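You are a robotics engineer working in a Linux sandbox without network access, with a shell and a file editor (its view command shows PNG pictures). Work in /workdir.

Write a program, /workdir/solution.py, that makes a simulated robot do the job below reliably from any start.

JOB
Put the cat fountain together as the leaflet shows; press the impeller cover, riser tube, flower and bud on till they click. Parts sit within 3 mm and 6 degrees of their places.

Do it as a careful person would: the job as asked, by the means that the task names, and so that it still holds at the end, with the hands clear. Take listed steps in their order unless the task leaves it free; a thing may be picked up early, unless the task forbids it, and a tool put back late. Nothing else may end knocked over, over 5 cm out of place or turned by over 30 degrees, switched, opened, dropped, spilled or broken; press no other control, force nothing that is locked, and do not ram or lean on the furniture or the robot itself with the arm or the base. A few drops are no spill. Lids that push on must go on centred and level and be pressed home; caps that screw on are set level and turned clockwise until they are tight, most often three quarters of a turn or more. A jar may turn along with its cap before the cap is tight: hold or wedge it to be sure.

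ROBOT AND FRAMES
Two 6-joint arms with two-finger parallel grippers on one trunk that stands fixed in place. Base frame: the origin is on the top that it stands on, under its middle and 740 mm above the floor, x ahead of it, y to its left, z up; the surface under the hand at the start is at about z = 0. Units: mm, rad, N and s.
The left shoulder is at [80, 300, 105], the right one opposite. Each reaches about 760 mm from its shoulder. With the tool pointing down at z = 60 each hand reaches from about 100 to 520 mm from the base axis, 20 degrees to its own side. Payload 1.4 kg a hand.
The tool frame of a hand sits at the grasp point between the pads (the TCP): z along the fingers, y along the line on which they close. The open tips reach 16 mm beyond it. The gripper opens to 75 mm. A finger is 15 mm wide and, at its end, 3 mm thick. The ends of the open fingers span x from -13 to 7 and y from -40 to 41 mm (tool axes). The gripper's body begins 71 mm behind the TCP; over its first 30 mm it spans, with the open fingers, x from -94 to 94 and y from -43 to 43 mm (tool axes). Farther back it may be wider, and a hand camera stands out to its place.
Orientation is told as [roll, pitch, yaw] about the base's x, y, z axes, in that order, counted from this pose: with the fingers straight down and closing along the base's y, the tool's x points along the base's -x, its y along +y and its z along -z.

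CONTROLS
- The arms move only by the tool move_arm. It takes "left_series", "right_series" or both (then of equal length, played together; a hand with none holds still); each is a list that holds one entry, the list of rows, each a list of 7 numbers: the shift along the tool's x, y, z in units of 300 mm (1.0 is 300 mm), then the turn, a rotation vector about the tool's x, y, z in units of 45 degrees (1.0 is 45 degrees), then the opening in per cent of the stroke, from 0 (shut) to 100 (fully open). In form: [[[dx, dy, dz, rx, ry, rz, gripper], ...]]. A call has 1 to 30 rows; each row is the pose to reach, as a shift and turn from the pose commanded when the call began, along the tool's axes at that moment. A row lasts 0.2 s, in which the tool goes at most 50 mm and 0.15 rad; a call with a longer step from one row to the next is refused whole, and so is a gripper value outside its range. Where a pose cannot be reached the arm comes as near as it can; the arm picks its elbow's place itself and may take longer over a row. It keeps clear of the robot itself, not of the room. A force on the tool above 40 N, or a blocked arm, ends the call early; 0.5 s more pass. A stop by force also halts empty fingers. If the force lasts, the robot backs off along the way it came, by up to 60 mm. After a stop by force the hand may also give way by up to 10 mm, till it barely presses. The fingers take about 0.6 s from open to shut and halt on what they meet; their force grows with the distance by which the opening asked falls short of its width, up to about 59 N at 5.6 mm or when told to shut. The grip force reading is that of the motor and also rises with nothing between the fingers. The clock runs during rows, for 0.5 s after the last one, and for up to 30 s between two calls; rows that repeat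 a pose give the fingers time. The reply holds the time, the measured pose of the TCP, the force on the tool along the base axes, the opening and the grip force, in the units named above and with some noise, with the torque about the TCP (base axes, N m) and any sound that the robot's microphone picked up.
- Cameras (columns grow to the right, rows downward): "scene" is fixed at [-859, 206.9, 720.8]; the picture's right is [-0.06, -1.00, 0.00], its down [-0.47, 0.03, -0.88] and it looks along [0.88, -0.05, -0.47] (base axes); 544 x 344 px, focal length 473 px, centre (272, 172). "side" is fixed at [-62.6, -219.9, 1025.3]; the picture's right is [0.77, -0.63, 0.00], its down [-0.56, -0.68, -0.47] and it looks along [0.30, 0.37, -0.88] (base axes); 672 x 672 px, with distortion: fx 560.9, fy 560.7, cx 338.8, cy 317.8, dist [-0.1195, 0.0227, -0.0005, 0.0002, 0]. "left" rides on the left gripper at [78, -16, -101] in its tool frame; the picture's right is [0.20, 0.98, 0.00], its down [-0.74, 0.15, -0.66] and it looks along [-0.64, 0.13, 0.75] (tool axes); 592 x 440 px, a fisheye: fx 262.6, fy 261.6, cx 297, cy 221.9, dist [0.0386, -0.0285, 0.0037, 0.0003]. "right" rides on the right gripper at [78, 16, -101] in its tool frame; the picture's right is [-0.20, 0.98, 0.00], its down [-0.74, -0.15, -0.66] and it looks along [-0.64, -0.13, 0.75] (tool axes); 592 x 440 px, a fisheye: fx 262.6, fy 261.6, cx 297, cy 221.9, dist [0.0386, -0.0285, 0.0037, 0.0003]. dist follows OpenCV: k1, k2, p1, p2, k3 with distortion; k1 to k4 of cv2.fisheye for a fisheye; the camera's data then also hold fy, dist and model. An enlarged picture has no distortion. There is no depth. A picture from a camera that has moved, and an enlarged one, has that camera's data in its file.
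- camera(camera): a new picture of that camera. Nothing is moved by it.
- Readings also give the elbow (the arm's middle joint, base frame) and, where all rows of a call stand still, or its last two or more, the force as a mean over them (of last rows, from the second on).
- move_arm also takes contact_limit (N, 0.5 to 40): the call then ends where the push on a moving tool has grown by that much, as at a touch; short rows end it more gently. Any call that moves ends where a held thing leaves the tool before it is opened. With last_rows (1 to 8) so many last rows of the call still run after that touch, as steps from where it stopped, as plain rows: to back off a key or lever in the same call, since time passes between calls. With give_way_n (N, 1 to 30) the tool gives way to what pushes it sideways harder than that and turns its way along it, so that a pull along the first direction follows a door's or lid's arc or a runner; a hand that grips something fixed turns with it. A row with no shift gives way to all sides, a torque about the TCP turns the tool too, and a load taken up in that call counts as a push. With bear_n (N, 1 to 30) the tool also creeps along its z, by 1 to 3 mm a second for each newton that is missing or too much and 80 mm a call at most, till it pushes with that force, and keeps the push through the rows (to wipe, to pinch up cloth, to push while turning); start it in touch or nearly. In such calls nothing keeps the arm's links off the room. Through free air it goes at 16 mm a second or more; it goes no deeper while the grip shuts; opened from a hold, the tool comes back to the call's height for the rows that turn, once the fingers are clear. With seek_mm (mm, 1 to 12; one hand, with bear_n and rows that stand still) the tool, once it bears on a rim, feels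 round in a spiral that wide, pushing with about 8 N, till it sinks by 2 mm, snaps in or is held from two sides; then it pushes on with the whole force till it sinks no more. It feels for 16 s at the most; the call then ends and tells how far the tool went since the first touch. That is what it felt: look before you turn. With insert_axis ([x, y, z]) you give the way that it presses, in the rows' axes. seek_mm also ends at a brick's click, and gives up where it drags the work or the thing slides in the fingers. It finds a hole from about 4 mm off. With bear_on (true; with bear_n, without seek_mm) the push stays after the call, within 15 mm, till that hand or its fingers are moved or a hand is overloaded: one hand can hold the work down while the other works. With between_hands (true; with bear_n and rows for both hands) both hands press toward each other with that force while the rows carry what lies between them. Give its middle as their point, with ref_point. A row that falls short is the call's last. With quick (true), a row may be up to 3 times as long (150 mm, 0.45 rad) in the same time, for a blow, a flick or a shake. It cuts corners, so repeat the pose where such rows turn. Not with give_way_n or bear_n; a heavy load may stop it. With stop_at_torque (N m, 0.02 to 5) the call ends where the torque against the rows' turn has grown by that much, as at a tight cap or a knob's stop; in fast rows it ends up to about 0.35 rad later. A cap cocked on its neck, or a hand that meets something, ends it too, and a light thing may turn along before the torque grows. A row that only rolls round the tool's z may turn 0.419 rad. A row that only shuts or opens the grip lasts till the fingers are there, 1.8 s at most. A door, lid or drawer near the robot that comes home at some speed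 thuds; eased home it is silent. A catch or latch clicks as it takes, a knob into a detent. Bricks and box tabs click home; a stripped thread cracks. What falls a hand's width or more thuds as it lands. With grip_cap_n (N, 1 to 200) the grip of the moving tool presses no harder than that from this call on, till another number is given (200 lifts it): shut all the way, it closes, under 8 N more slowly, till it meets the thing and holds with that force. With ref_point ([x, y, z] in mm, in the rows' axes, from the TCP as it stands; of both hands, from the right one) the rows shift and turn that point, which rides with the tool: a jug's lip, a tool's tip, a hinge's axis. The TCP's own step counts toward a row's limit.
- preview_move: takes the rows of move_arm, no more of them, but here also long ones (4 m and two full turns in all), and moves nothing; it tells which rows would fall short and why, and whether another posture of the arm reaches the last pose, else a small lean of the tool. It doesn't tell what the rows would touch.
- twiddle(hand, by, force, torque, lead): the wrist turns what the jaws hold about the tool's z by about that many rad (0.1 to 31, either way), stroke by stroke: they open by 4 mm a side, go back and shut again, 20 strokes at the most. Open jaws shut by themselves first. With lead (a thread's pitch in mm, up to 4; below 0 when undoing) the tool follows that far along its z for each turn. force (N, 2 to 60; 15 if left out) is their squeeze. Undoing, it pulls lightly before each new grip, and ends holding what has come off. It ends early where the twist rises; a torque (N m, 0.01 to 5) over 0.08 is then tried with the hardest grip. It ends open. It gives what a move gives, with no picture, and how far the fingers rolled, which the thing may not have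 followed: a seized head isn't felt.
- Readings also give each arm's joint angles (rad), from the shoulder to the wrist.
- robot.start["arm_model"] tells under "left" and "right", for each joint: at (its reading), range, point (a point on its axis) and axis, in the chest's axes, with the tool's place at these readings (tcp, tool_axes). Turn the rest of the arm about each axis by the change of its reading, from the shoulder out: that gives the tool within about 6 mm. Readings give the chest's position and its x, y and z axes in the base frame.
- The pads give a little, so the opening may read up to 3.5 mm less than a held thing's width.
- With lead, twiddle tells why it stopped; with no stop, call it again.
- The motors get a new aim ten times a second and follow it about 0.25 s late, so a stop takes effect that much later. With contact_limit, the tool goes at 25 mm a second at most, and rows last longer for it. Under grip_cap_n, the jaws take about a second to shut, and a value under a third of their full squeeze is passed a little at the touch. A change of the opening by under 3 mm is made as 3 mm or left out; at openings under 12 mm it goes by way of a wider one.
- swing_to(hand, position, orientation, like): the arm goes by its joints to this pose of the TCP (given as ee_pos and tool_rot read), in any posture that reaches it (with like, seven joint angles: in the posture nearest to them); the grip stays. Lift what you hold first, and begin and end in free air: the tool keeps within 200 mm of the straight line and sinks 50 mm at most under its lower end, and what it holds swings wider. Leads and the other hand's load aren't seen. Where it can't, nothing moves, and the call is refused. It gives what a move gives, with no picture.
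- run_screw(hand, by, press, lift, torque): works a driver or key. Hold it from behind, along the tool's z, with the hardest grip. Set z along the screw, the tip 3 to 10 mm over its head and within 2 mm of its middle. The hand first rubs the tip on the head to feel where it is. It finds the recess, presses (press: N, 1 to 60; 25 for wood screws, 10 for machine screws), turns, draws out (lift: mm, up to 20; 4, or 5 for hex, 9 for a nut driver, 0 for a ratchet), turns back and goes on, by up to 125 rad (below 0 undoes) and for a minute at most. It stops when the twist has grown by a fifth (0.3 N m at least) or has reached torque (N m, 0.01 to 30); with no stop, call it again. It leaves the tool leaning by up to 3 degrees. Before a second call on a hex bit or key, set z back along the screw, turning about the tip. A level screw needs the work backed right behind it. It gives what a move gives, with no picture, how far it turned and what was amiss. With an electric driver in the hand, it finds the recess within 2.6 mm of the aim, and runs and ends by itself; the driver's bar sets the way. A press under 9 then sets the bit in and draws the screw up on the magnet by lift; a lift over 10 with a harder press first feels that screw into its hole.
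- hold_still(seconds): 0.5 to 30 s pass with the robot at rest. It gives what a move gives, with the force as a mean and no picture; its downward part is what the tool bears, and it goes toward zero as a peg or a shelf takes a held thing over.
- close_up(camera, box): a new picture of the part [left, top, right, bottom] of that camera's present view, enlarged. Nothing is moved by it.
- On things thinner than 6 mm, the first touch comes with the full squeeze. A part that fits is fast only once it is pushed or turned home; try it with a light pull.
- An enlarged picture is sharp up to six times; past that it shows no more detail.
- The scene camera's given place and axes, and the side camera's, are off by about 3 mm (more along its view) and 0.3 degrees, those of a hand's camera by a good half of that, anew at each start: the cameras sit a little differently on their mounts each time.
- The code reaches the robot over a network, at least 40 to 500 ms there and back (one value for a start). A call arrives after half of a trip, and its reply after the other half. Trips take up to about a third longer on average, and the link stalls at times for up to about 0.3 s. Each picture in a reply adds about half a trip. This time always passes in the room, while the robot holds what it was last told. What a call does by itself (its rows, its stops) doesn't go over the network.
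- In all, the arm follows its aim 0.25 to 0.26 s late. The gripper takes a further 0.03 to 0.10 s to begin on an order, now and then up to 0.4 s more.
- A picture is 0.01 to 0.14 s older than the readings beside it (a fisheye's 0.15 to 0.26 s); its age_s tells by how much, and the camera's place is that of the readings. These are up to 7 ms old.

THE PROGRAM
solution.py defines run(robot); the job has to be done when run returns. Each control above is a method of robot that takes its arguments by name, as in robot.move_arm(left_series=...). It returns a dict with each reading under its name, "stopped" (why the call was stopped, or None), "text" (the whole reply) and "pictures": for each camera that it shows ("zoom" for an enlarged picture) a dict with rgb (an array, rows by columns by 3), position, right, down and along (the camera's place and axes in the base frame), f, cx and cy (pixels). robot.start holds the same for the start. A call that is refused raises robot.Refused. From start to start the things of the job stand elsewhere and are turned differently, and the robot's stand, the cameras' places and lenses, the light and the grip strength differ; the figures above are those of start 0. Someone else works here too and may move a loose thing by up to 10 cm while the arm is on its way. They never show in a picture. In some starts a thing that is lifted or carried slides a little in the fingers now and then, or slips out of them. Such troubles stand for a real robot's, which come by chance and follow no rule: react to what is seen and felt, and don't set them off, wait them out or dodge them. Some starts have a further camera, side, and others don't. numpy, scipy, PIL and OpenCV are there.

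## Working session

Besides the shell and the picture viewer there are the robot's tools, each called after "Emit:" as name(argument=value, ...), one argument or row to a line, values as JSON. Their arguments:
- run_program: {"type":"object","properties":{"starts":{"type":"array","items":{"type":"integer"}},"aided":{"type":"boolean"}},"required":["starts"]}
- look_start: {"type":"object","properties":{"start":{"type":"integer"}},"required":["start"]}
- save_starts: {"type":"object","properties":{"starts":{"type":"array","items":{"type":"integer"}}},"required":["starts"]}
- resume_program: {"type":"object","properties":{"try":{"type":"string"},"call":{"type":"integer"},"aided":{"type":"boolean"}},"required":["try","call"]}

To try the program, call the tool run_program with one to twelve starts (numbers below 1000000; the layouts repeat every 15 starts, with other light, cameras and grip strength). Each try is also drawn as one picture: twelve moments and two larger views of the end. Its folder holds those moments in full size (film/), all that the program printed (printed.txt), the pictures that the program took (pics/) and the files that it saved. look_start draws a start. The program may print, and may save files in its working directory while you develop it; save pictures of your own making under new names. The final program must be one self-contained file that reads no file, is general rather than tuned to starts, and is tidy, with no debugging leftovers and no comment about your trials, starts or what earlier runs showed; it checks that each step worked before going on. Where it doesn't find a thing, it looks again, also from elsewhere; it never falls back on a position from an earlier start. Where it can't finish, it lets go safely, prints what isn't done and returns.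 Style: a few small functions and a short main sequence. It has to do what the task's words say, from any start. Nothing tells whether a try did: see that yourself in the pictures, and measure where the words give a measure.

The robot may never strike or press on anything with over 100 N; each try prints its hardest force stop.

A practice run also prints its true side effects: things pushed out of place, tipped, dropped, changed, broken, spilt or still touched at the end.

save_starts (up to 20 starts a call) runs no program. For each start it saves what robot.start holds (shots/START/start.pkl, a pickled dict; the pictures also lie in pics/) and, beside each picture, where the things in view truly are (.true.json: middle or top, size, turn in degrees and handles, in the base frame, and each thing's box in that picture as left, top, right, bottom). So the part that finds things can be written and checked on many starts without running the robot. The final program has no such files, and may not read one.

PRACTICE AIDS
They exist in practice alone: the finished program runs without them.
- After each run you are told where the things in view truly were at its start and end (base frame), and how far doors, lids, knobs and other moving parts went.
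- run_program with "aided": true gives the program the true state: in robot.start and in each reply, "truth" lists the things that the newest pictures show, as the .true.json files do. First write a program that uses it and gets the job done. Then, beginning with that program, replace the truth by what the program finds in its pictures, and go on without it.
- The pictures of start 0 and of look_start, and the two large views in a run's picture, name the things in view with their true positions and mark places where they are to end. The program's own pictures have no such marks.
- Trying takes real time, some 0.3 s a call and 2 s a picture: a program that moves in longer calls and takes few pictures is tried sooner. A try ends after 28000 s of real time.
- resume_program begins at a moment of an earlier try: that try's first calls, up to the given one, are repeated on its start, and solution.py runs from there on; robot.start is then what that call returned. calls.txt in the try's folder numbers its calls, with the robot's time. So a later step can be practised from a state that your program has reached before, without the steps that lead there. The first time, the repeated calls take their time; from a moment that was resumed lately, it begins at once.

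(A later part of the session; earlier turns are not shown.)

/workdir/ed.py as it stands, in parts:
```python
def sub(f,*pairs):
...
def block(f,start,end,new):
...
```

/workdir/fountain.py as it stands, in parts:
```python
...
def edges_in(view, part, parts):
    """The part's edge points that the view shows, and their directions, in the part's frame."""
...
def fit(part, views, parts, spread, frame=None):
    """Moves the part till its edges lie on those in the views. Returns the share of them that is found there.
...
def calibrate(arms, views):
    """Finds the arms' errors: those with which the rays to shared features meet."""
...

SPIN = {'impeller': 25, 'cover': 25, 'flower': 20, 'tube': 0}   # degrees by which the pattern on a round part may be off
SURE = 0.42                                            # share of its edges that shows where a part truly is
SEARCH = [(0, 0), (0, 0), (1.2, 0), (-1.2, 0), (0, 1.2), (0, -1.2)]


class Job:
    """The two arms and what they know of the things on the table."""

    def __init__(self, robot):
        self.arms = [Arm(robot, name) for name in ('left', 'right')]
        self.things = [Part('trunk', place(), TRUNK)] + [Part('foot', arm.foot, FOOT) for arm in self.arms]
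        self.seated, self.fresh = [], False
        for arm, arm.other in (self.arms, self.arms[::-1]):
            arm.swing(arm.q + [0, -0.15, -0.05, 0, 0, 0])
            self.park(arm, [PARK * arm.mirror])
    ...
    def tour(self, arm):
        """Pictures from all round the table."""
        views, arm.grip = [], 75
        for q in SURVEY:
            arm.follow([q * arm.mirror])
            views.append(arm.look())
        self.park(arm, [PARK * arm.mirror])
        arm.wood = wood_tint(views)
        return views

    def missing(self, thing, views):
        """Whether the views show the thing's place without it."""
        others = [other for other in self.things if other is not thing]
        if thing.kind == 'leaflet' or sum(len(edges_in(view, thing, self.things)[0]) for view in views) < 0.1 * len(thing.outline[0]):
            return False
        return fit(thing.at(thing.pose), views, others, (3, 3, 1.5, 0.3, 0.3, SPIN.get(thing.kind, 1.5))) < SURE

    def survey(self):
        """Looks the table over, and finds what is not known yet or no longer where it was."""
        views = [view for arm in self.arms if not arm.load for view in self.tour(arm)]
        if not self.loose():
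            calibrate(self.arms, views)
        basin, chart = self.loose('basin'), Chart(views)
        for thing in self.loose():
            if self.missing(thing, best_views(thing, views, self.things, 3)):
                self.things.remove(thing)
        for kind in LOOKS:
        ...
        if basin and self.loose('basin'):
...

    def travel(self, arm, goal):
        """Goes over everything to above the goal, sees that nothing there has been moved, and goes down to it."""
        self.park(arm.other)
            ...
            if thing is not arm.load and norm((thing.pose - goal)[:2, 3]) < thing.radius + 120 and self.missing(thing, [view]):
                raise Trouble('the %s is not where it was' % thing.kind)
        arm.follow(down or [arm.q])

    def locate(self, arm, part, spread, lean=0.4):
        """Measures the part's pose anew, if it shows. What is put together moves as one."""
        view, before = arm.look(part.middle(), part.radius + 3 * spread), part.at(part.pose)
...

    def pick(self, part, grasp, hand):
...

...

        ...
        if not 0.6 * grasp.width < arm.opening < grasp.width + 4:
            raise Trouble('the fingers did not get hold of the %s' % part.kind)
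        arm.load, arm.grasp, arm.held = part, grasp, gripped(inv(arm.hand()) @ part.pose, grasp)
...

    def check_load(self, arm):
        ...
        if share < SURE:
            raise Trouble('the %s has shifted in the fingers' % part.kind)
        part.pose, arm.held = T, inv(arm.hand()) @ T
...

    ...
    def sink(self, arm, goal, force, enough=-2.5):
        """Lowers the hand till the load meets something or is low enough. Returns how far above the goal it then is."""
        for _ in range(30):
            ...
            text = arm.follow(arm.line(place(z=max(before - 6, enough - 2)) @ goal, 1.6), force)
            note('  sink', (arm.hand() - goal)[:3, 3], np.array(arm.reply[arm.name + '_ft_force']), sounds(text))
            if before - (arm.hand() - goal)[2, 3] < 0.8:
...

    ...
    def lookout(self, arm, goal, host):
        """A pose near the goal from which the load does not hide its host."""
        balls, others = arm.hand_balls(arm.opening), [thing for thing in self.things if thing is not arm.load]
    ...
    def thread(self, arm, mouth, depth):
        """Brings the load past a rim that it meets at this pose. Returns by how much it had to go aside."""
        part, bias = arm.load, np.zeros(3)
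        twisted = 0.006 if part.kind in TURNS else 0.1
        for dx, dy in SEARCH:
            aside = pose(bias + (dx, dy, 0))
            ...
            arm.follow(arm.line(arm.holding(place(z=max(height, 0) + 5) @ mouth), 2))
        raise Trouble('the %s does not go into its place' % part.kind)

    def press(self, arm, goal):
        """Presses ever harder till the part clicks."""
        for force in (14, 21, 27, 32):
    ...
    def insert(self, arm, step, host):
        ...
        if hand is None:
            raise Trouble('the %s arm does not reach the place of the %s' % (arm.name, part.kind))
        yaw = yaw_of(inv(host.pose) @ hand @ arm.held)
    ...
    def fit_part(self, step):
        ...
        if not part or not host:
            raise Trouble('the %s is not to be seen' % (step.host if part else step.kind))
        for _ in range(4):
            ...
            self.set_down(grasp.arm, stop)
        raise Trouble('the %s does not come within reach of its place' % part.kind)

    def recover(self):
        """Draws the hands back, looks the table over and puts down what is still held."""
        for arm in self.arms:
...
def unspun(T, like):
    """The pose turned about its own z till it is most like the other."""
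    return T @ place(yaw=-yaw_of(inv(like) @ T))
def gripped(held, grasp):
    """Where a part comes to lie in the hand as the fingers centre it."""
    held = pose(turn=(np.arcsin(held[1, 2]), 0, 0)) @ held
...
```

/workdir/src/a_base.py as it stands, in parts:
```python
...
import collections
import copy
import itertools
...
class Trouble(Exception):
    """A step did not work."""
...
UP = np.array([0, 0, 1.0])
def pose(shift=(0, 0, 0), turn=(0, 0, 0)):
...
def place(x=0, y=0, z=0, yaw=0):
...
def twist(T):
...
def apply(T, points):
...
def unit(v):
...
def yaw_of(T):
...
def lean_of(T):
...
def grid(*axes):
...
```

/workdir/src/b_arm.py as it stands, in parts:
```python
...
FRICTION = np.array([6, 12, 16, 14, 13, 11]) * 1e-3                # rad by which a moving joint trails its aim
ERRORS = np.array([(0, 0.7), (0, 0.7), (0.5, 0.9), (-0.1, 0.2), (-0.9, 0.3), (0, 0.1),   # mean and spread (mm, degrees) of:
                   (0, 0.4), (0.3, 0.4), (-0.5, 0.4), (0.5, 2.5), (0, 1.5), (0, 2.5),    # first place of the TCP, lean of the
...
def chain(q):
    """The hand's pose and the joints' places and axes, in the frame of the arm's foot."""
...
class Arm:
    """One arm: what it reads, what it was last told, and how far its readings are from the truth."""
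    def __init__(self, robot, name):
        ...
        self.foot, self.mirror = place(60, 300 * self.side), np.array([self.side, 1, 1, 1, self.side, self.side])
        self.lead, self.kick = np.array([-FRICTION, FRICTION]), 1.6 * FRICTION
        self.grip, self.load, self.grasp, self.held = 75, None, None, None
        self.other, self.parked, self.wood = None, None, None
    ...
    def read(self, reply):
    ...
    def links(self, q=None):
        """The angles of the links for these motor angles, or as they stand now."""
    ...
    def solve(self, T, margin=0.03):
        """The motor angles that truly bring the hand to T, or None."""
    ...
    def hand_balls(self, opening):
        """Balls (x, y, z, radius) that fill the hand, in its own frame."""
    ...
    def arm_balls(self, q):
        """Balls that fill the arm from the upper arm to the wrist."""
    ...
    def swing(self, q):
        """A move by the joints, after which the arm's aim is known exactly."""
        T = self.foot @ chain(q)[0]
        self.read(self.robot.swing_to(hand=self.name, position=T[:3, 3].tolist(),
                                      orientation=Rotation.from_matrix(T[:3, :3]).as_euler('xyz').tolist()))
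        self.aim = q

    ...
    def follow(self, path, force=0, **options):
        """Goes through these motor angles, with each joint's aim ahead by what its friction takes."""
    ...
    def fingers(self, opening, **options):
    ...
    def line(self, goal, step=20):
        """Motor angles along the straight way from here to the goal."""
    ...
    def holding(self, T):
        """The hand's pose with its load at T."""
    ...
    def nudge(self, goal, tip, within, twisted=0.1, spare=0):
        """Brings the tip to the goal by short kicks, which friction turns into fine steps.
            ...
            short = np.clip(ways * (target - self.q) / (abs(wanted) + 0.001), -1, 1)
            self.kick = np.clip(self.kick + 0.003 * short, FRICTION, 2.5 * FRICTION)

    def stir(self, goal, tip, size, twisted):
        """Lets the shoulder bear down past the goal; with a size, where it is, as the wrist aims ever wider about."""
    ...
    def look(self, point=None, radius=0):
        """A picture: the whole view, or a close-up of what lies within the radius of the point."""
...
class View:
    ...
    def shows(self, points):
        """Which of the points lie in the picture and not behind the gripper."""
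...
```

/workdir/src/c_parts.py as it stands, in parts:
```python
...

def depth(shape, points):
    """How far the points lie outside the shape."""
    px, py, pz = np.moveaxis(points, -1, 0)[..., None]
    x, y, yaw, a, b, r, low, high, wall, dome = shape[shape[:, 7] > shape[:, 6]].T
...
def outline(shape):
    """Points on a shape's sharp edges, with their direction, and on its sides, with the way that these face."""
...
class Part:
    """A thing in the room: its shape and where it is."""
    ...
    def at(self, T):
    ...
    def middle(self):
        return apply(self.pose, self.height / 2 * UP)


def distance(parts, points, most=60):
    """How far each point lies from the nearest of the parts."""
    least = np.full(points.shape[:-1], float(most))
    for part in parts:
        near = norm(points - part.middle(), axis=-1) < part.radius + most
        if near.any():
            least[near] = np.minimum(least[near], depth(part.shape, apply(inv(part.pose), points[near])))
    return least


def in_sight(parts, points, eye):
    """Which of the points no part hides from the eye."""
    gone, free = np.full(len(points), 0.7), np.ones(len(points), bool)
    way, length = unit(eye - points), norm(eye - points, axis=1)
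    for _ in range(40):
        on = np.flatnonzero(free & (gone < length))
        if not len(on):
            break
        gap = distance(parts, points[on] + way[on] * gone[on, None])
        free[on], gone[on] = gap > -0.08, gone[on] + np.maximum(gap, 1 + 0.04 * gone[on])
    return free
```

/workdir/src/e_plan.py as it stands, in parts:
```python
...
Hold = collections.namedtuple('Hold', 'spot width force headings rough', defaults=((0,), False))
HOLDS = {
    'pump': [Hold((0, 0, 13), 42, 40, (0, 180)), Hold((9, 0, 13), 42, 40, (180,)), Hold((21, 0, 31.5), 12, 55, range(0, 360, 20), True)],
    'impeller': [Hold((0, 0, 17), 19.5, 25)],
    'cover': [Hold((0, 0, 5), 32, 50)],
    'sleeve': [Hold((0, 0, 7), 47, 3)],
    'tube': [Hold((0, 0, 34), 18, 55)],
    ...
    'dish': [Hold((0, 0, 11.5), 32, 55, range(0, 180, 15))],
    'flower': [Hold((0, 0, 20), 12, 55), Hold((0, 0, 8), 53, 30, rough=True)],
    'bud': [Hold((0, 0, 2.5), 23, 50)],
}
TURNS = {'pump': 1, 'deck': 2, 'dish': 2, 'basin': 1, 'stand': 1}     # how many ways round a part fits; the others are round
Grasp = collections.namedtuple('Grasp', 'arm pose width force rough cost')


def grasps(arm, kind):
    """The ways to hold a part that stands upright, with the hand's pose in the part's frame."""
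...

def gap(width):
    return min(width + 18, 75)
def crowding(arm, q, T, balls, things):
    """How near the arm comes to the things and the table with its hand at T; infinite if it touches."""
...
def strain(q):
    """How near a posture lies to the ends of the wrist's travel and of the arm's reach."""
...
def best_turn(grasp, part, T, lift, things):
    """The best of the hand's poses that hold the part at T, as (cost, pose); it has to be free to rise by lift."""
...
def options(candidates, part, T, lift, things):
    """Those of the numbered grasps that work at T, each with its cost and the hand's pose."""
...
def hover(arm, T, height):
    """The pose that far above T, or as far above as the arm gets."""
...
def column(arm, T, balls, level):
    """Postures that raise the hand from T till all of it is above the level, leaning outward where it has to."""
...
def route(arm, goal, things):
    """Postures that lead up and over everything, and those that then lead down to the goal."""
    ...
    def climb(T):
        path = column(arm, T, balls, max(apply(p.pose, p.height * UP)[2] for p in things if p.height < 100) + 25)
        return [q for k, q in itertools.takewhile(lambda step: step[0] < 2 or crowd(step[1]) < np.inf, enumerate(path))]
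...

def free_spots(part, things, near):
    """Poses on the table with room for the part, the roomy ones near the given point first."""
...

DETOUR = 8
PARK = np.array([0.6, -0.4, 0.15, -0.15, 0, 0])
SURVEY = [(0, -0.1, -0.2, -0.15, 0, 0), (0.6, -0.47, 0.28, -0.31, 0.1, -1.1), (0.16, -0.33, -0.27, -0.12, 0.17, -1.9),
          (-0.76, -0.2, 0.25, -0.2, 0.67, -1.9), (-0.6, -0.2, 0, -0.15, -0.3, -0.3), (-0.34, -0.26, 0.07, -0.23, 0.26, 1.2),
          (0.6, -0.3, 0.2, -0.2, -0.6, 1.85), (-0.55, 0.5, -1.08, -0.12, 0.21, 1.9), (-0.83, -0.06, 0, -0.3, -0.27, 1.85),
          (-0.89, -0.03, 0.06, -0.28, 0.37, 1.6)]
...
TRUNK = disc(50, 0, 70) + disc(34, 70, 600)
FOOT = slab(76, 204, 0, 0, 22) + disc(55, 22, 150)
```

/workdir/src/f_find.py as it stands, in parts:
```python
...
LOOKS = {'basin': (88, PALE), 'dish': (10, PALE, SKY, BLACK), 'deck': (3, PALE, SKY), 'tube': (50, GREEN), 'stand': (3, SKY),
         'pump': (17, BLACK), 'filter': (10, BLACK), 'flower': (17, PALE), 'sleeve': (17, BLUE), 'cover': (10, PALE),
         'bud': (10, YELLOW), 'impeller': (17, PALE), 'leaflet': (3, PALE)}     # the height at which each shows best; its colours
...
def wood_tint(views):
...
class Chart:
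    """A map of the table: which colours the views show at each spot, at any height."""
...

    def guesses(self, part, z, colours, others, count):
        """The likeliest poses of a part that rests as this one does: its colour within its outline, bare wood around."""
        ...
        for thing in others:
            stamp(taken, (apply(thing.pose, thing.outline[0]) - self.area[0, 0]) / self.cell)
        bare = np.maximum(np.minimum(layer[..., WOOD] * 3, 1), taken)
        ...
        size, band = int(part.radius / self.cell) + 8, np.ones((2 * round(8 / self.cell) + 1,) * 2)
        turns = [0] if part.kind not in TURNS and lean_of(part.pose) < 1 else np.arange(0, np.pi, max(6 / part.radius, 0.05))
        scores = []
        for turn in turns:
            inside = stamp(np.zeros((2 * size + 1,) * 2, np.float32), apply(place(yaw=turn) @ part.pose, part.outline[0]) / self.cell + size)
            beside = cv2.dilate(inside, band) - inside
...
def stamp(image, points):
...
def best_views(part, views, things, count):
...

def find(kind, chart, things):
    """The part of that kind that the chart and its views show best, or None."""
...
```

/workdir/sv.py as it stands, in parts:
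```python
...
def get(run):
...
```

View /workdir/v/a.png

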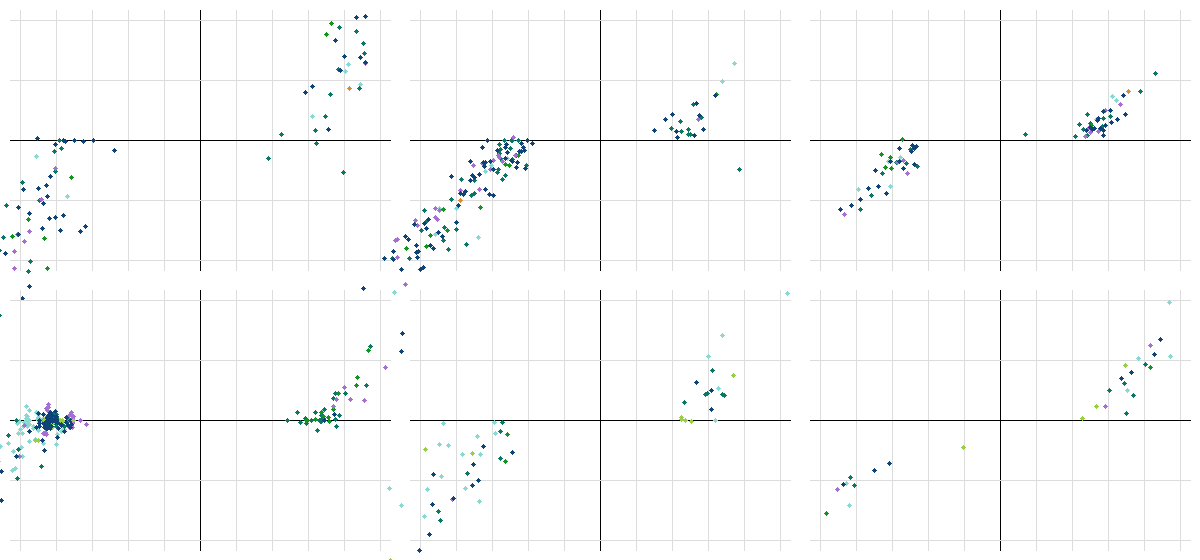

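```bash
cd /workdir && cp -r src src_028 && python - <<'E'
from ed import *
sub('src/b_arm.py',"ERRORS = np.array(","KICK = np.array([13, 35, 32, 22, 21, 18]) * 1e-3                   # rad by which one row's aim must lead to stir a joint\nERRORS = np.array(",
"1.6 * FRICTION\n","KICK\n",
"self.kick = np.clip(self.kick + 0.003 * short, FRICTION, 2.5 * FRICTION)","self.kick = np.clip(self.kick + 0.13 * KICK * short, 0.6 * KICK, 1.7 * KICK)",
'''        T = self.foot @ chain(q)[0]
        self.read(self.robot.swing_to(hand=self.name, position=T[:3, 3].tolist(),
                                      orientation=Rotation.from_matrix(T[:3, :3]).as_euler('xyz').tolist()))
''','''        T = self.foot @ chain(q)[0]
        self.read(self.robot.swing_to(hand=self.name, position=T[:3, 3].tolist(),
                                      orientation=Rotation.from_matrix(T[:3, :3]).as_euler('xyz').tolist()))
''')
sub('src/c_parts.py','''        return apply(self.pose, self.height / 2 * UP)
''','''        return apply(self.pose, self.height / 2 * UP)

    def points(self):
        return apply(self.pose, self.outline[0])

    def top(self):
        return self.points()[:, 2].max()

    def resting(self, angle):
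        """Its pose on the table when it is tipped by that many degrees, with its middle over the origin."""
        T = pose(turn=(np.radians(angle), 0, 0)) @ place(z=-self.height / 2)
        return place(z=-self.at(T).points()[:, 2].min()) @ T if angle else place()

    def doubt(self, far, lean=0.4):
        """How it may be off, if it has slid that far on what it rests on: a spread and its frame."""
        x, y, z = self.pose[2, :3]
        spin = SPIN.get(self.kind, 0.5 * max(far, 3))
        if abs(z) > 0.8:
            return (far, far, min(far, 1.7), lean, lean, spin), self.pose
        spread = (5, 2, 15, 0.3, 2, 0.3) if self.kind == 'leaflet' else (far, 1.7, far, 2, 1.5 * far, spin)
        return spread, self.pose @ place(z=self.height / 2, yaw=np.arctan2(-x, y))

    def joined(self, others):
        """One part made of this one and the upright others."""
        shape = list(self.shape)
        for other in others:
            T = inv(self.pose) @ other.pose
            shape += [(*apply(T, np.array([x, y, 0]))[:2], yaw + yaw_of(T), a, b, r, low + T[2, 3], high + T[2, 3], wall, dome)
                      for x, y, yaw, a, b, r, low, high, wall, dome in other.shape]
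        return Part(self.kind, self.pose, shape)
''','''

def depth(''','''SPIN = {'impeller': 25, 'cover': 25, 'flower': 20, 'tube': 0}         # degrees by which the pattern on a round part may be off
TURNS = {'pump': 1, 'deck': 2, 'dish': 2, 'basin': 1, 'stand': 1}     # how many ways round a part fits; the others are round
TIPPED = {'pump': (90, -90), 'impeller': (78, 180), 'cover': (90, 180), 'sleeve': (90,), 'tube': (90,), 'filter': (90,),
          'flower': (47, 155), 'bud': (90, 180)}                      # the angles at which a part lies when it has toppled


def depth(''')
sub('src/e_plan.py',"""TURNS = {'pump': 1, 'deck': 2, 'dish': 2, 'basin': 1, 'stand': 1}     # how many ways round a part fits; the others are round
""","","range(0, 360, 20), True","range(0, 360, 30), True","47, 3)]","47, 5)]",", Hold((0, 0, 8), 53, 30, rough=True)]","]",
"max(apply(p.pose, p.height * UP)[2] for p in things if p.height < 100)","max(thing.top() for thing in things if thing.height < 100)")
block('src/e_plan.py','def grasps(','def gap(','''def grasps(arm, part):
    """The ways to hold the part, with the hand's pose in the part's frame. A toppled one is taken by the very tips."""
    toppled = lean_of(part.pose) > 25
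    tilts = (-53, -46, -39, -32, -20, 0, 20, 32, 39, 46, 53, *range(70, 291, 20)) if toppled else \\
        (0, 6, 12, 18, 24, 32, 40, 46, 50, 53, -10, -20, -30, -40)
    for spot, width, force, headings, rough in HOLDS[part.kind]:
        for heading, tilt in itertools.product(headings, tilts):
            t = np.radians(tilt)
            rise, back = (3, 13) if toppled else (8 * np.cos(t) + 6 * abs(np.sin(t)), 8)
            G = place(*spot, np.radians(heading)) @ pose((0, 0, rise), (0, -t, 0)) @ place(z=back)
            yield Grasp(arm, G, width, force, rough or abs(tilt) > 32, 0 if toppled else (tilt / 15) ** 2 + 4 * rough)


''')
block('src/e_plan.py','def free_spots(','DETOUR = 8','''def free_spots(part, things, table, near):
    """Upright poses on the table with room for the part, the roomy ones near the given point first."""
    size = part.radius if lean_of(part.pose) > 25 else norm(part.outline[0][:, :2], axis=1).max()
    room = distance([thing for thing in things if thing is not part], table + 5 * UP, size + 50) - size
    order = np.argsort(norm(table - near, axis=1) - 6 * room)
    taken = []
    for point in table[order][room[order] > 15]:
        if all(norm(point - other) > 45 for other in taken):
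            taken.append(point)
            yield from (place(*point, yaw_of(part.pose) + turn) for turn in (0, 1, -1, 2, -2)[:5 if part.kind in TURNS else 1])


def cheapest(every, here, there, weight):
    """The cost and the number of the best grasp that works both here and there."""
    return min([(here[k][0] + there[k][0] + weight * every[k].cost, k) for k in here if k in there], default=(np.inf, None))


def plan_carry(arms, part, seat, lift, things, table):
    """The next carry on an upright part's way to its seat: the grasp, the hand's pose, and a stop on the table if one is needed."""
    every = dict(enumerate(grasp for arm in arms for grasp in grasps(arm, part)))
    first = options(every, part, part.pose, 30, things)
    last = options({k: grasp for k, grasp in every.items() if not grasp.rough}, part, seat, lift, things)
    if not first or not last:
        raise Trouble('no hand reaches the %s' % (part.kind if last else 'place of the ' + part.kind))
    ranks = [sorted((way[0] + weight * every[k].cost, k) for k, way in ways.items())[:10] for ways, weight in ((first, 1), (last, 3))]
    (cost, choice), stop = cheapest(every, first, last, 3), None
    for count, spot in enumerate(free_spots(part, things, table, 0.7 * seat[:3, 3] + 0.3 * part.pose[:3, 3])):
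        if cost < DETOUR + ranks[0][0][0] + ranks[1][0][0] + 1 + count / 3:
            break
        there = options({k: every[k] for _, k in ranks[0] + ranks[1]}, part, spot, 30, things)
        (to, k), (on, _) = cheapest(every, first, there, 1), cheapest(every, there, last, 3)
        if DETOUR + to + on < cost:
            cost, choice, stop = DETOUR + to + on, k, spot
    if choice is None:
        raise Trouble('there is no way to bring the %s to its place' % part.kind)
    return every[choice], first[choice][1], stop


def plan_righting(arms, part, things, table):
    """A carry that stands a toppled part up, or nearly so, or else lays it down where it can be stood up."""
    every = dict(enumerate(grasp for arm in arms for grasp in grasps(arm, part)))
    first = options(every, part, part.pose, 30, things)
    steep = {k: grasp for k, grasp in every.items() if lean_of(grasp.pose) < 54}
    spots = list(itertools.islice(free_spots(part, things, table, part.middle() * [0, 0.5, 0] + [380, 0, 0]), 12))
    found = []
    for angle, turn, extra in [(0, 0, 0), *((20, turn, 10) for turn in range(6) if part.height < 25),
                               *((TIPPED.get(part.kind, [0])[0], turn, 25) for turn in range(6))]:
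        for spot in spots if min(found, default=[np.inf])[0] > extra + 10 else ():
            stop = spot @ place(yaw=turn) @ part.resting(angle)
            cost, k = cheapest(every, first, options({k: every[k] for k in first}, part, stop, 30, things), 0)
            if k is not None and (angle < 25 or options(steep, part, stop, 30, things)):
                found.append((cost + extra, len(found), k, stop))
    if not found:
        raise Trouble('there is no way to stand the %s up' % part.kind)
    _, _, k, stop = min(found)
    return every[k], first[k][1], stop


def plan_drag(arms, part, things):
    """How a hand rolled onto its side draws a part nearer that is too far off to be grasped; None if it need not or cannot.

    It pinches the flower's nearest petal, and presses on anything else. Returns the arm, the hand's pose at the part,
    the fingers' opening, the shift from which the hand comes in, and the shift by which it draws.
    """
    arm = min(arms, key=lambda arm: norm(arm.foot[:3, 3] - part.middle()))
    x, y, _ = part.middle() - arm.foot[:3, 3]
    ahead = place(*part.middle()[:2], 0, np.arctan2(y, x))
    tips, opening, entry = ((-16, 0, 15), 20, (-22, 0, 3)) if part.kind == 'flower' else ((3, 0, part.top() - 8), 0, (0, 0, 16))
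    balls, others, best = arm.hand_balls(opening), [thing for thing in things if thing is not part], (np.inf, None)
    for tilt, roll, heading, bearing, end in grid(np.radians((56, 60, 63, 66)), (-1.57, 1.57), (0, -0.3, 0.3), (0, -0.5, 0.5), (-60, -15)):
        frame = ahead @ place(yaw=heading)
        hand = frame @ pose(tips, (0, -tilt, 0)) @ place(z=16, yaw=roll)
        pull = (ahead @ place(yaw=bearing))[:3, 0] * (REACH + end - np.hypot(x, y)) / np.cos(bearing)
        cost = 2 * abs(heading) + 2 * abs(bearing) + end / 10 if np.hypot(x, y) > REACH else np.inf
        for shift in (pose(share * pull) for share in np.linspace(0, 1, 5) if cost < best[0]):
            q, room = arm.solve(shift @ hand), distance(others, apply(shift, part.points())).min()
            cost += np.inf if q is None or room < 8 else (strain(q) + crowding(arm, q, shift @ hand, balls, others) + 100 / room) / 3
        if cost < best[0]:
            best = cost, (arm, hand, opening, frame[:3, :3] @ entry, pull)
    return best[1]


REACH = 675                                            # mm from its foot up to which an arm grasps what is on the table
''')
sub('src/f_find.py','''stamp(taken, (apply(thing.pose, thing.outline[0]) - self.area[0, 0]) / self.cell)''','''stamp(taken, (thing.points() - self.area[0, 0]) / self.cell)''',
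"apply(place(yaw=turn) @ part.pose, part.outline[0])","apply(place(yaw=turn), part.points())",
"part.kind not in TURNS and lean_of(part.pose) < 1","part.kind not in TURNS and abs(part.pose[2, 2]) > 0.99",
'''    def guesses(''','''    def spots(self):
        """Points before the robot that lie well within the table's edges."""
        inner = cv2.distanceTransform(self.table, cv2.DIST_L2, 3) * self.cell > 125
        points = self.area[::8, ::8][inner[::8, ::8]]
        return points[(points[:, 0] > 110) & (points[:, 0] < 560) & (abs(points[:, 1]) < 510)]

    def guesses(''')
block('src/f_find.py','def find(',None,'''def find(model, chart, things, angles=(0,), inside=()):
    """The model at the pose that the chart and its views show best, tipped by one of the angles, or None."""
    best, kind = (0.02, None), model.kind
    colours = list({colour for part in (model, *inside) for colour in LOOKS[part.kind][1:]})
    for angle in (90,) if kind == 'leaflet' else angles:
        rest = model.at(place(z=6 * (kind == 'tube' and not angle)) @ model.resting(angle))
        z = min(LOOKS[kind][0], 10 if angle else np.inf)
        for score, T in chart.guesses(rest, z, colours, things, 4):
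            if score * 0.7 < best[0]:
                break
            views, pivot = best_views(model.at(T), chart.views, things, 4), T @ inv(rest.pose)
            for turn in (0, np.pi)[:1 + (TURNS.get(kind) == 1 or kind in TIPPED and angle % 180 > 0)]:
                part = model.at(pivot @ place(yaw=turn) @ rest.pose)
                share = fit(part, views, things, *part.doubt(5))
                if (share > SURE or kind == 'leaflet') and score * share ** 2 > best[0]:
                    best = score * share ** 2, part
    return best[1]
''')
E
cat > src/g_act.py <<'E'
# ---------------------------------------------------------------- the work

SURE = 0.42                                            # share of its edges that shows where a part truly is
SEARCH = [(0, 0), (0, 0), (1.2, 0), (-1.2, 0), (0, 1.2), (0, -1.2)]


class Job:
    """The two arms and what they know of the things on the table."""

    def __init__(self, robot):
        self.arms = [Arm(robot, name) for name in ('left', 'right')]
        self.things = [Part('trunk', place(), TRUNK)] + [Part('foot', arm.foot, FOOT) for arm in self.arms]
        self.seated, self.basin, self.table = [], Part('basin', place()), None
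        for arm, arm.other in (self.arms, self.arms[::-1]):
            arm.swing(arm.q + [0, -0.15, -0.05, 0, 0, 0])
            self.park(arm, [PARK * arm.mirror])

    def loose(self, kind=None):
        return [thing for thing in self.things if thing.kind in LOOKS and kind in (None, thing.kind) and thing not in self.seated]

    def park(self, arm, path=None):
        if abs(arm.q - PARK * arm.mirror).max() > 0.05:
            arm.follow(path or sum(route(arm, arm.hand(arm.links(PARK * arm.mirror)), self.things), []))
        balls = arm.hand_balls(75)
        arm.parked = np.vstack([np.c_[apply(arm.hand(), balls[:, :3]), balls[:, 3]], arm.arm_balls(arm.q)])

    def tour(self, arm):
        """Pictures from all round the table."""
        views, arm.grip = [], 75
        for q in SURVEY:
            arm.follow([q * arm.mirror])
            views.append(arm.look())
        self.park(arm, [PARK * arm.mirror])
        arm.wood = wood_tint(views)
        return views

    def missing(self, thing, views):
        """Whether the views show the thing's place without it."""
        inside = self.seated if thing is self.basin else []
        twin, others = thing.joined(inside), [other for other in self.things if other not in (thing, *inside)]
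        if thing.kind == 'leaflet' or sum(len(edges_in(view, twin, [twin] + others)[0]) for view in views) < 0.1 * len(thing.outline[0]):
            return False
        return fit(twin, views, others, *twin.doubt(3)) < SURE

    def survey(self):
        """Looks the table over, and finds what is not known yet or no longer where it was."""
        views, first = [view for arm in self.arms if not arm.load for view in self.tour(arm)], self.table is None
        if first:
            calibrate(self.arms, views)
        chart = Chart(views)
        self.table = chart.spots() if first else self.table
        for thing in self.loose():
            if all(thing is not arm.load for arm in self.arms) and self.missing(thing, best_views(thing, views, self.things, 3)):
                self.things.remove(thing)
        if self.basin not in self.things:
            whole = find(self.basin.joined(self.seated), chart, [t for t in self.things if t not in self.seated], inside=self.seated)
            if not whole:
                raise Trouble('the basin is not to be seen')
            self.things.append(self.basin)
            self.shift_fountain(whole.pose @ inv(self.basin.pose))
            note('found', 'basin', twist(whole.pose))
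        for kind in LOOKS:
            for _ in range(1 + (kind == 'filter') - sum(thing.kind == kind for thing in self.things)):
                self.things += filter(None, [find(Part(kind, place()), chart, self.things, (0,) + (() if first else TIPPED.get(kind, ())))])
                note('found', kind, self.things[-1].kind == kind and np.r_[self.things[-1].middle(), lean_of(self.things[-1].pose)])

    def shift_fountain(self, move):
        for part in (self.basin, *self.seated):
            part.pose = move @ part.pose

    def travel(self, arm, goal):
        """Goes over everything to above the goal, sees that nothing there has been moved, and goes down to it."""
        self.park(arm.other)
        over, down = route(arm, goal, self.things)
        arm.follow(over)
        view = arm.look()
        for thing in self.loose():
            if thing is not arm.load and norm((thing.pose - goal)[:2, 3]) < thing.radius + 120 and self.missing(thing, [view]):
                self.expect(arm, thing, 4)
        arm.follow(down or [arm.q])

    def locate(self, arm, part, far, lean=0.4):
        """Measures the part's pose anew, if it shows. What is put together moves as one."""
        twin = part.at(place(*part.pose[:3, 3], yaw_of(part.pose)) if lean_of(part.pose) < 2 else part.pose)
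        view = arm.look(part.middle(), part.radius + 3 * far)
        if fit(twin, [view], [thing for thing in self.things if thing is not part], *twin.doubt(far, lean)) < SURE:
            return False
        if part in (self.basin, *self.seated):
            self.shift_fountain(twin.pose @ inv(part.pose) if part is self.basin else pose(twin.middle() - part.middle()))
        part.pose = twin.pose
        return True

    def expect(self, arm, part, far):
        """Measures the part's pose anew; it has to be about where it was."""
        if not self.locate(arm, part, far):
            self.things.remove(self.basin if part in self.seated else part)
            raise Trouble('the %s is not where it was' % part.kind)

    def drag(self, part, arm, hand, opening, entry, pull):
        planned, arm.grip = part.middle(), opening
        self.travel(arm, pose(entry + 15 * UP + 20 * unit(pull)) @ hand)
        for shift, far in (entry, 4), (0, 2):
            self.expect(arm, part, far)
            goal = pose(shift + part.middle() - planned) @ hand
            arm.follow(arm.line(goal, 2))
        note('drag from', (arm.hand() - goal)[:3, 3])
        arm.fingers(0, grip_cap_n=20)
        arm.follow(arm.line(pose(pull) @ goal, 4))
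        note('dragged', arm.opening, (arm.hand() - pose(pull) @ goal)[:3, 3])
        part.pose = pose(pull) @ part.pose
        arm.fingers(opening)
        arm.follow(arm.line(pose(pull + 1.5 * entry) @ goal, 4))
        self.expect(arm, part, 8)

    def pick(self, part, grasp, hand):
        arm, planned = grasp.arm, part.pose

        def goal():
            return (part.pose if part.kind in TURNS else unspun(part.pose, planned)) @ inv(planned) @ hand

        arm.grip = gap(grasp.width)
        self.travel(arm, hover(arm, hand, max(part.top() + 30 - hand[2, 3], 35)))
        self.expect(arm, part, 4)
        arm.follow(arm.line(place(z=2) @ goal(), 6))
        self.locate(arm, part, 1.5)
        arm.nudge(goal(), -8 * UP, 0.8)
        note('at', twist(inv(goal()) @ arm.hand())[:3])
        self.take(part, grasp)

    def take(self, part, grasp):
        """Shuts the fingers on the part and lifts it."""
        arm = grasp.arm
        arm.fingers(0, grip_cap_n=grasp.force)
        note('gripped', arm.opening)
        if not 0.6 * grasp.width < arm.opening < grasp.width + 6:
            raise Trouble('the fingers did not get hold of the %s' % part.kind)
        arm.load, arm.grasp, arm.held = part, grasp, gripped(inv(arm.hand()) @ part.pose, grasp)
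        arm.follow(arm.line(hover(arm, arm.hand(), 30), 6))

    def check_load(self, arm):
        """Measures how the part lies in the fingers, if it shows."""
        part, before = arm.load, arm.held
        view = arm.look(part.middle(), part.radius + 8)
        if part.kind == 'sleeve':
            view.pose = arm.hand() @ np.diag([1, arm.grasp.width / arm.opening, 1, 1]) @ inv(arm.hand()) @ view.pose
        fits = []
        for spread in (1.5, 1, 1.5, 0.5, 2.5, 2), (4, 1, 4, 2, 8, 8):
            if not fits or fits[0][0] < 0.65:
                twin = part.at(part.pose)
                fits.append((fit(twin, [view], [self.basin], spread, arm.hand() @ place(z=-8)), twin.pose))
        share, T = max(fits, key=lambda found: found[0])
        if share > SURE:
            part.pose, arm.held = T, inv(arm.hand()) @ T
        note('held', twist(arm.held @ inv(before)) * [1, 1, 1, 57, 57, 57])
        return share > SURE

    def let_go(self, arm, opening):
        arm.rest()
        arm.load = None
        arm.fingers(opening)

    def rise(self, arm, part):
        arm.follow(column(arm, arm.hand(), arm.hand_balls(arm.grip), part.top() + 15) or [arm.q])

    def sink(self, arm, goal, force, enough=-2.5):
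        """Lowers the hand till the load meets something or is low enough. Returns how far above the goal it then is."""
        for _ in range(30):
            before = (arm.hand() - goal)[2, 3]
            if before < enough:
                break
            text = arm.follow(arm.line(place(z=max(before - 6, enough - 2)) @ goal, 1.6), force)
            note('  sink', (arm.hand() - goal)[:3, 3], np.array(arm.reply[arm.name + '_ft_force']), sounds(text))
            if before - (arm.hand() - goal)[2, 3] < 0.8:
                break
        return (arm.hand() - goal)[2, 3]

    def set_down(self, arm, spot):
        part, hand = arm.load, best_turn(arm.grasp, arm.load, spot, 30, self.things)[1]
        if hand is None:
            raise Trouble('there is no room to put the %s down' % part.kind)
        self.travel(arm, hover(arm, hand, 30))
        self.check_load(arm)
        spot = unspun(spot, hand @ arm.held)
        if lean_of(inv(hand) @ arm.holding(spot)) < 12 and arm.solve(arm.holding(place(z=4) @ spot)) is not None:
            hand = arm.holding(spot)
        arm.follow(arm.line(place(z=4) @ hand, 6))
        self.sink(arm, hand, 0.5)
        self.let_go(arm, gap(arm.grasp.width))
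        self.rise(arm, part)
        part.pose = spot if lean_of(spot) > 25 else place(*part.pose[:2, 3], 0, yaw_of(part.pose))

    def lookout(self, arm, goal, host):
        """A pose near the goal from which the load does not hide its host."""
        balls, others = arm.hand_balls(arm.opening), [thing for thing in self.things if thing is not arm.load]
        mouth = apply(host.pose, host.height * UP) + 12 * unit(grid((-1, 0, 1), (-1, 0, 1), [0])) + UP
        for shift in sorted(grid(*[np.arange(-150, 151, 15)] * 2, (18, 32)), key=norm) if host.kind == 'tube' else ():
            T = pose(shift) @ goal
            q, load = arm.solve(T), arm.load.at(T @ arm.held)
            if (q is not None and apply(inv(T), mouth)[:, 0].max() < 0 and in_sight([load], mouth, (T @ arm.mount)[:3, 3]).all()
                    and distance(others, load.points()).min() > 10 and crowding(arm, q, T, balls, others) < 4):
                return T
        return hover(arm, goal, 40)

    def thread(self, arm, mouth, depth):
        """Brings the load past a rim that it meets at this pose. Returns by how much it had to go aside.

        The sleeve is only set on its rim: the fingers squash it, and it drops home once it has sprung back.
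        """
        part, bias = arm.load, np.zeros(3)
        twisted = 0.006 if part.kind in TURNS else 0.1
        for dx, dy in SEARCH:
            aside = pose(bias + (dx, dy, 0))
            goal, tip = arm.holding(aside @ mouth), arm.held[:3, 3]
            if part.kind == 'sleeve':
                arm.nudge(goal, tip, 0.25, spare=0.7)
                note('  over', (part.pose - mouth)[:3, 3], lean_of(part.pose))
                return aside @ place(z=21)
            arm.nudge(goal, tip, 0.3, twisted, 3)
            for size in (0, 5, 9):
                before = (arm.hand() - goal)[2, 3] if size else -1
                arm.stir(goal, tip, size, twisted)
                note('  dip', dx, dy, size, (part.pose - mouth)[:3, 3], lean_of(part.pose), np.array(arm.reply[arm.name + '_ft_force']))
                if (arm.hand() - goal)[2, 3] < before - 0.7 and self.sink(arm, goal, 2, -depth) < -depth:
                    return aside
            if not self.check_load(arm):
                break
            ray, height = part.pose[:3, 3] - (arm.hand() @ arm.mount)[:3, 3], (part.pose - mouth)[2, 3]
            if height < -depth:
                return aside
            bias = ray / ray[2] * np.clip(height, -2, 2) / 2
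            arm.follow(arm.line(arm.holding(place(z=max(height, 0) + 5) @ mouth), 2))
        raise Trouble('the %s does not go into its place' % part.kind)

    def press(self, arm, goal):
        """Presses ever harder till the part clicks."""
        for force in (14, 21, 27, 32):
            if not arm.clicked:
                with contextlib.suppress(Trouble):
                    text = arm.follow(arm.line(place(z=(arm.hand() - goal)[2, 3] - 2) @ goal, 1.5), force)
                    note('  press', force, twist(inv(goal) @ arm.hand()) * [1, 1, 1, 57, 57, 57], np.array(arm.reply[arm.name + '_ft_force']), sounds(text))
        if not arm.clicked:
            raise Trouble('there was no click')

    def insert(self, arm, step, host):
        part = arm.load
        hand = best_turn(arm.grasp, part, host.pose @ pose(step.seat), step.gates[0] + 10, self.things)[1]
        if hand is None:
            raise Trouble('the %s arm does not reach the place of the %s' % (arm.name, part.kind))
        yaw = yaw_of(inv(host.pose) @ hand @ arm.held)

        def seat(height):
            return host.pose @ place(z=height) @ place(*step.seat, np.pi * round(yaw / np.pi) if part.kind in TURNS else yaw)

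        self.travel(arm, self.lookout(arm, arm.holding(seat(step.gates[0])), host))
        if not self.check_load(arm) or lean_of(arm.grasp.pose @ arm.held) > 9:
            raise Trouble('the %s has shifted in the fingers' % part.kind)
        if part.kind in ('deck', 'dish'):
            self.locate(arm, self.basin, 3)
        self.expect(arm, host, 4)
        arm.follow(arm.line(hover(arm, arm.holding(seat(step.gates[0])), 16), 12))
        arm.clicked = False
        for gate in step.gates:
            arm.follow(arm.line(arm.holding(seat(gate + 4)), 2))
            self.check_load(arm)
            if host.kind != 'tube':
                self.locate(arm, host, 0.7)
            aside = self.thread(arm, seat(gate), min(5, 0.6 * gate))
        if part.kind != 'sleeve':
            self.sink(arm, arm.holding(aside @ seat(0)), 2)
        if step.clicks:
            self.press(arm, arm.holding(aside @ seat(0)))
        self.let_go(arm, gap(arm.grasp.width))
        if not self.sits(arm, part, seat(0)) and not step.clicks:
            self.take_back(arm, part)
            raise Trouble('the %s did not sit in its place' % part.kind)
        self.seated.append(part)
        self.rise(arm, part)

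    def sits(self, arm, part, seat):
        """Whether the part shows at its seat."""
        part.pose = seat if part.kind == 'sleeve' else part.pose
        found = self.locate(arm, part, 2, 1.5)
        off = inv(seat) @ part.pose
        note('off', twist(off) * [1, 1, 1, 57, 57, 57])
        return found and norm(off[:3, 3]) < 4 and lean_of(off) < 4 and (part.kind not in TURNS or abs(yaw_of(off)) < 0.07)

    def take_back(self, arm, part):
        """Grips the part again where it was let go; a sleeve that has tipped lies wider and lower."""
        if part.kind == 'sleeve':
            arm.fingers(75)
            arm.follow(arm.line(place(z=-9) @ arm.hand(), 2))
        part.pose = arm.hand() @ arm.held
        self.take(part, arm.grasp)

    def fit_part(self, step):
        for far in [thing for thing in self.loose() if thing.kind in HOLDS]:
            way = plan_drag(self.arms, far, self.things)
            if way:
                note('== drag', far.kind, way[0].name, lean_of(way[1]), way[4])
                self.drag(far, *way)
        part = next(iter(self.loose(step.kind)), None)
        host = next(thing for thing in (self.basin, *self.seated) if thing.kind == step.host)
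        if not part:
            raise Trouble('the %s is not to be seen' % step.kind)
        if host.kind == 'tube':
            host.pose = unspun(host.pose, self.basin.pose)
        for _ in range(6):
            if lean_of(part.pose) > 25:
                grasp, hand, stop = plan_righting(self.arms, part, self.things, self.table)
            else:
                grasp, hand, stop = plan_carry(self.arms, part, host.pose @ pose(step.seat), step.gates[0] + 20, self.things, self.table)
            note('==', part.kind, grasp.arm.name, lean_of(grasp.pose), stop is not None and stop[:2, 3])
            self.pick(part, grasp, hand)
            if stop is None:
                return self.insert(grasp.arm, step, host)
            self.set_down(grasp.arm, stop)
        raise Trouble('the %s does not come within reach of its place' % part.kind)

    def recover(self):
        """Draws the hands back, looks the table over and puts down what is still held."""
        for arm in self.arms:
            if not arm.load and not arm.grip:
                arm.fingers(min(arm.opening + 18, 75))
            self.park(arm)
            arm.swing(arm.q)
        self.survey()
        for arm in self.arms:
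            for spot in free_spots(arm.load, self.things, self.table, np.array([300, 100 * arm.side, 0])) if arm.load else ():
                if best_turn(arm.grasp, arm.load, spot, 30, self.things)[0] < 15:
                    return self.set_down(arm, spot)


def unspun(T, like):
    """The pose turned about its own z till it is most like the other."""
    return T @ place(yaw=-yaw_of(inv(like) @ T))


def gripped(held, grasp):
    """Where a part comes to lie in the hand as the fingers centre it."""
    held = pose(turn=np.arcsin(held[1, 2]) * unit(np.cross([0, 1, 0], held[:3, 2]))) @ held
    held[1, 3] = inv(grasp.pose)[1, 3]
    return held


def sounds(text):
    return [line for line in text.split('\n') if not line.startswith(('left', 'right', 'chest', 'time', 'head pan'))]


def note(*words):
    pass
E
sed -i 's/^import copy/import contextlib\nimport copy/' src/a_base.py; ./build.sh; cat lay.py | head -20; cat t7.py sv.py
```

```text
import json,glob,numpy as np,cv2
from m import montage
def layout(s):
    D={}
    for f in glob.glob(f'shots/{s}/**/*.true.json',recursive=True):
        j=json.load(open(f));j=j if isinstance(j,list) else j.get('things',j)
        for t in j: D[(t['name'],tuple(t['centre']))]=t
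    return list(D.values())
if __name__=='__main__':
    ims=[]
    for s in range(15):
        im=np.full((330,560,3),255,np.uint8);k=.3
        P=lambda x,y:(int(280-y*k),int(270-x*k))
        for y in(300,-300):
            cv2.circle(im,P(60,y),int(450*k),(200,200,200));cv2.circle(im,P(60,y),int(690*k),(200,200,255));cv2.circle(im,P(60,y),12,0)
        cv2.circle(im,P(0,0),13,0,-1)
        for t in layout(s):
            c=t['centre'];sz=t['size'];b=cv2.boxPoints(((c[0],c[1]),(sz[0],sz[1]),t['yaw']))
            cv2.polylines(im,[np.array([P(*p) for p in b])],True,(0,0,0));n=t['name']
            n={'fountain basin':'B','fountain pump':'P','pump impeller':'i','impeller cover':'c','sponge sleeve':'s','riser tube':'t','filter deck':'De','carbon filter':'f','drinking dish':'Di','flower spout':'F','flower bud':'b','drying stand':'','leaflet':'L'}.get(n,n)
import sv,dev,m,sys,time,types
from fountain import *
PC={k:Part(k,np.eye(4)) for k in SHAPES};PC['leaflet']=Part('leaflet',np.eye(4),slab(420,193,1,0,20))
ims=[]
for r in sv.RUNS[int(sys.argv[1])::2]:
    V,T=sv.get(r);t0=time.time()
    for name in('left','right'):
        W=[v for v in V if v.name==name];a=types.SimpleNamespace(wood=wood_tint(W))
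        for v in W:v.arm=a
    C=Chart(V);things=[Part('trunk',place(),TRUNK)]+[Part('foot',place(60,y),FOOT) for y in(300,-300)];o=[]
    for k in [*LOOKS]:
      for rep in range(1+(k=='filter')):
        ts=[dev.tpose(t) for n,t in T if n==k];p=find(k,C,things)
        if not p:o.append(k+'!!');continue
        e=min(norm(p.middle()[:2]-t[:2,3]) for t in ts);y=np.degrees(np.angle(np.exp(1j*TURNS[k]*yaw_of(p.pose@inv(ts[0])))))/TURNS[k] if k in TURNS else 0
        if e>6 or abs(y)>2:o.append('%s %.0fmm %.0fdeg'%(k,e,y))
        if k=='leaflet':o.append('%.2f'%fit(p,best_views(p,V,things,4),things,(1,1,1,.2,.2,.2)))
        things.append(p)
    print(r[-2:],' | '.join(o).replace('0.','.'),'%.0fs'%(time.time()-t0),flush=True)
    ims.append(((.5+.5*C.table[...,None])*C.layer(10)@[(60,120,180),(230,230,230),(30,30,30),(255,0,0),(0,200,0),(0,255,255),(255,220,150)]).astype(np.uint8)[::-1,::-1])
m.montage(ims,'v/a%s.png'%sys.argv[1],3)
# caches calibrated survey views of logged runs
import sys,os,pickle,dev,glob
from fountain import *
def get(run):
    fn=f'v/sv_{run}.pkl'
    if not os.path.exists(fn):
        R,arms,V=dev.rebuild(run,48);V=[v for v in V if v.lens.get('model')=='fisheye'][:20];n=calibrate(arms,V)
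        pickle.dump(([(v.arm.name,dev.pack({'pictures':{0:v.lens}}),v.pose,np.packbits(v.clear),v.links+v.arm.offsets) for v in V],dev.truths(R.L[:48]),n),open(fn,'wb'))
    D,T,n=pickle.load(open(fn,'rb'));V=[]
    for name,l,P,c,q in D:
        v=View.__new__(View);v.lens=dev.unpack(l)['pictures'][0];v.rgb=v.lens['rgb'];v.pose=P;v.lines=None;v.clear=np.unpackbits(c).reshape(800,800);v.name=name;v.q=q;V.append(v)
    return V,T
RUNS=['010_start30']+['011_start%d'%k for k in (31,32,33,34,35,36,37,38,39,40,43,44)]+['018_start41','018_start42']
if __name__=='__main__':
    for r in RUNS:
        V,T=get(r);print(r,len(V),len(T))
```

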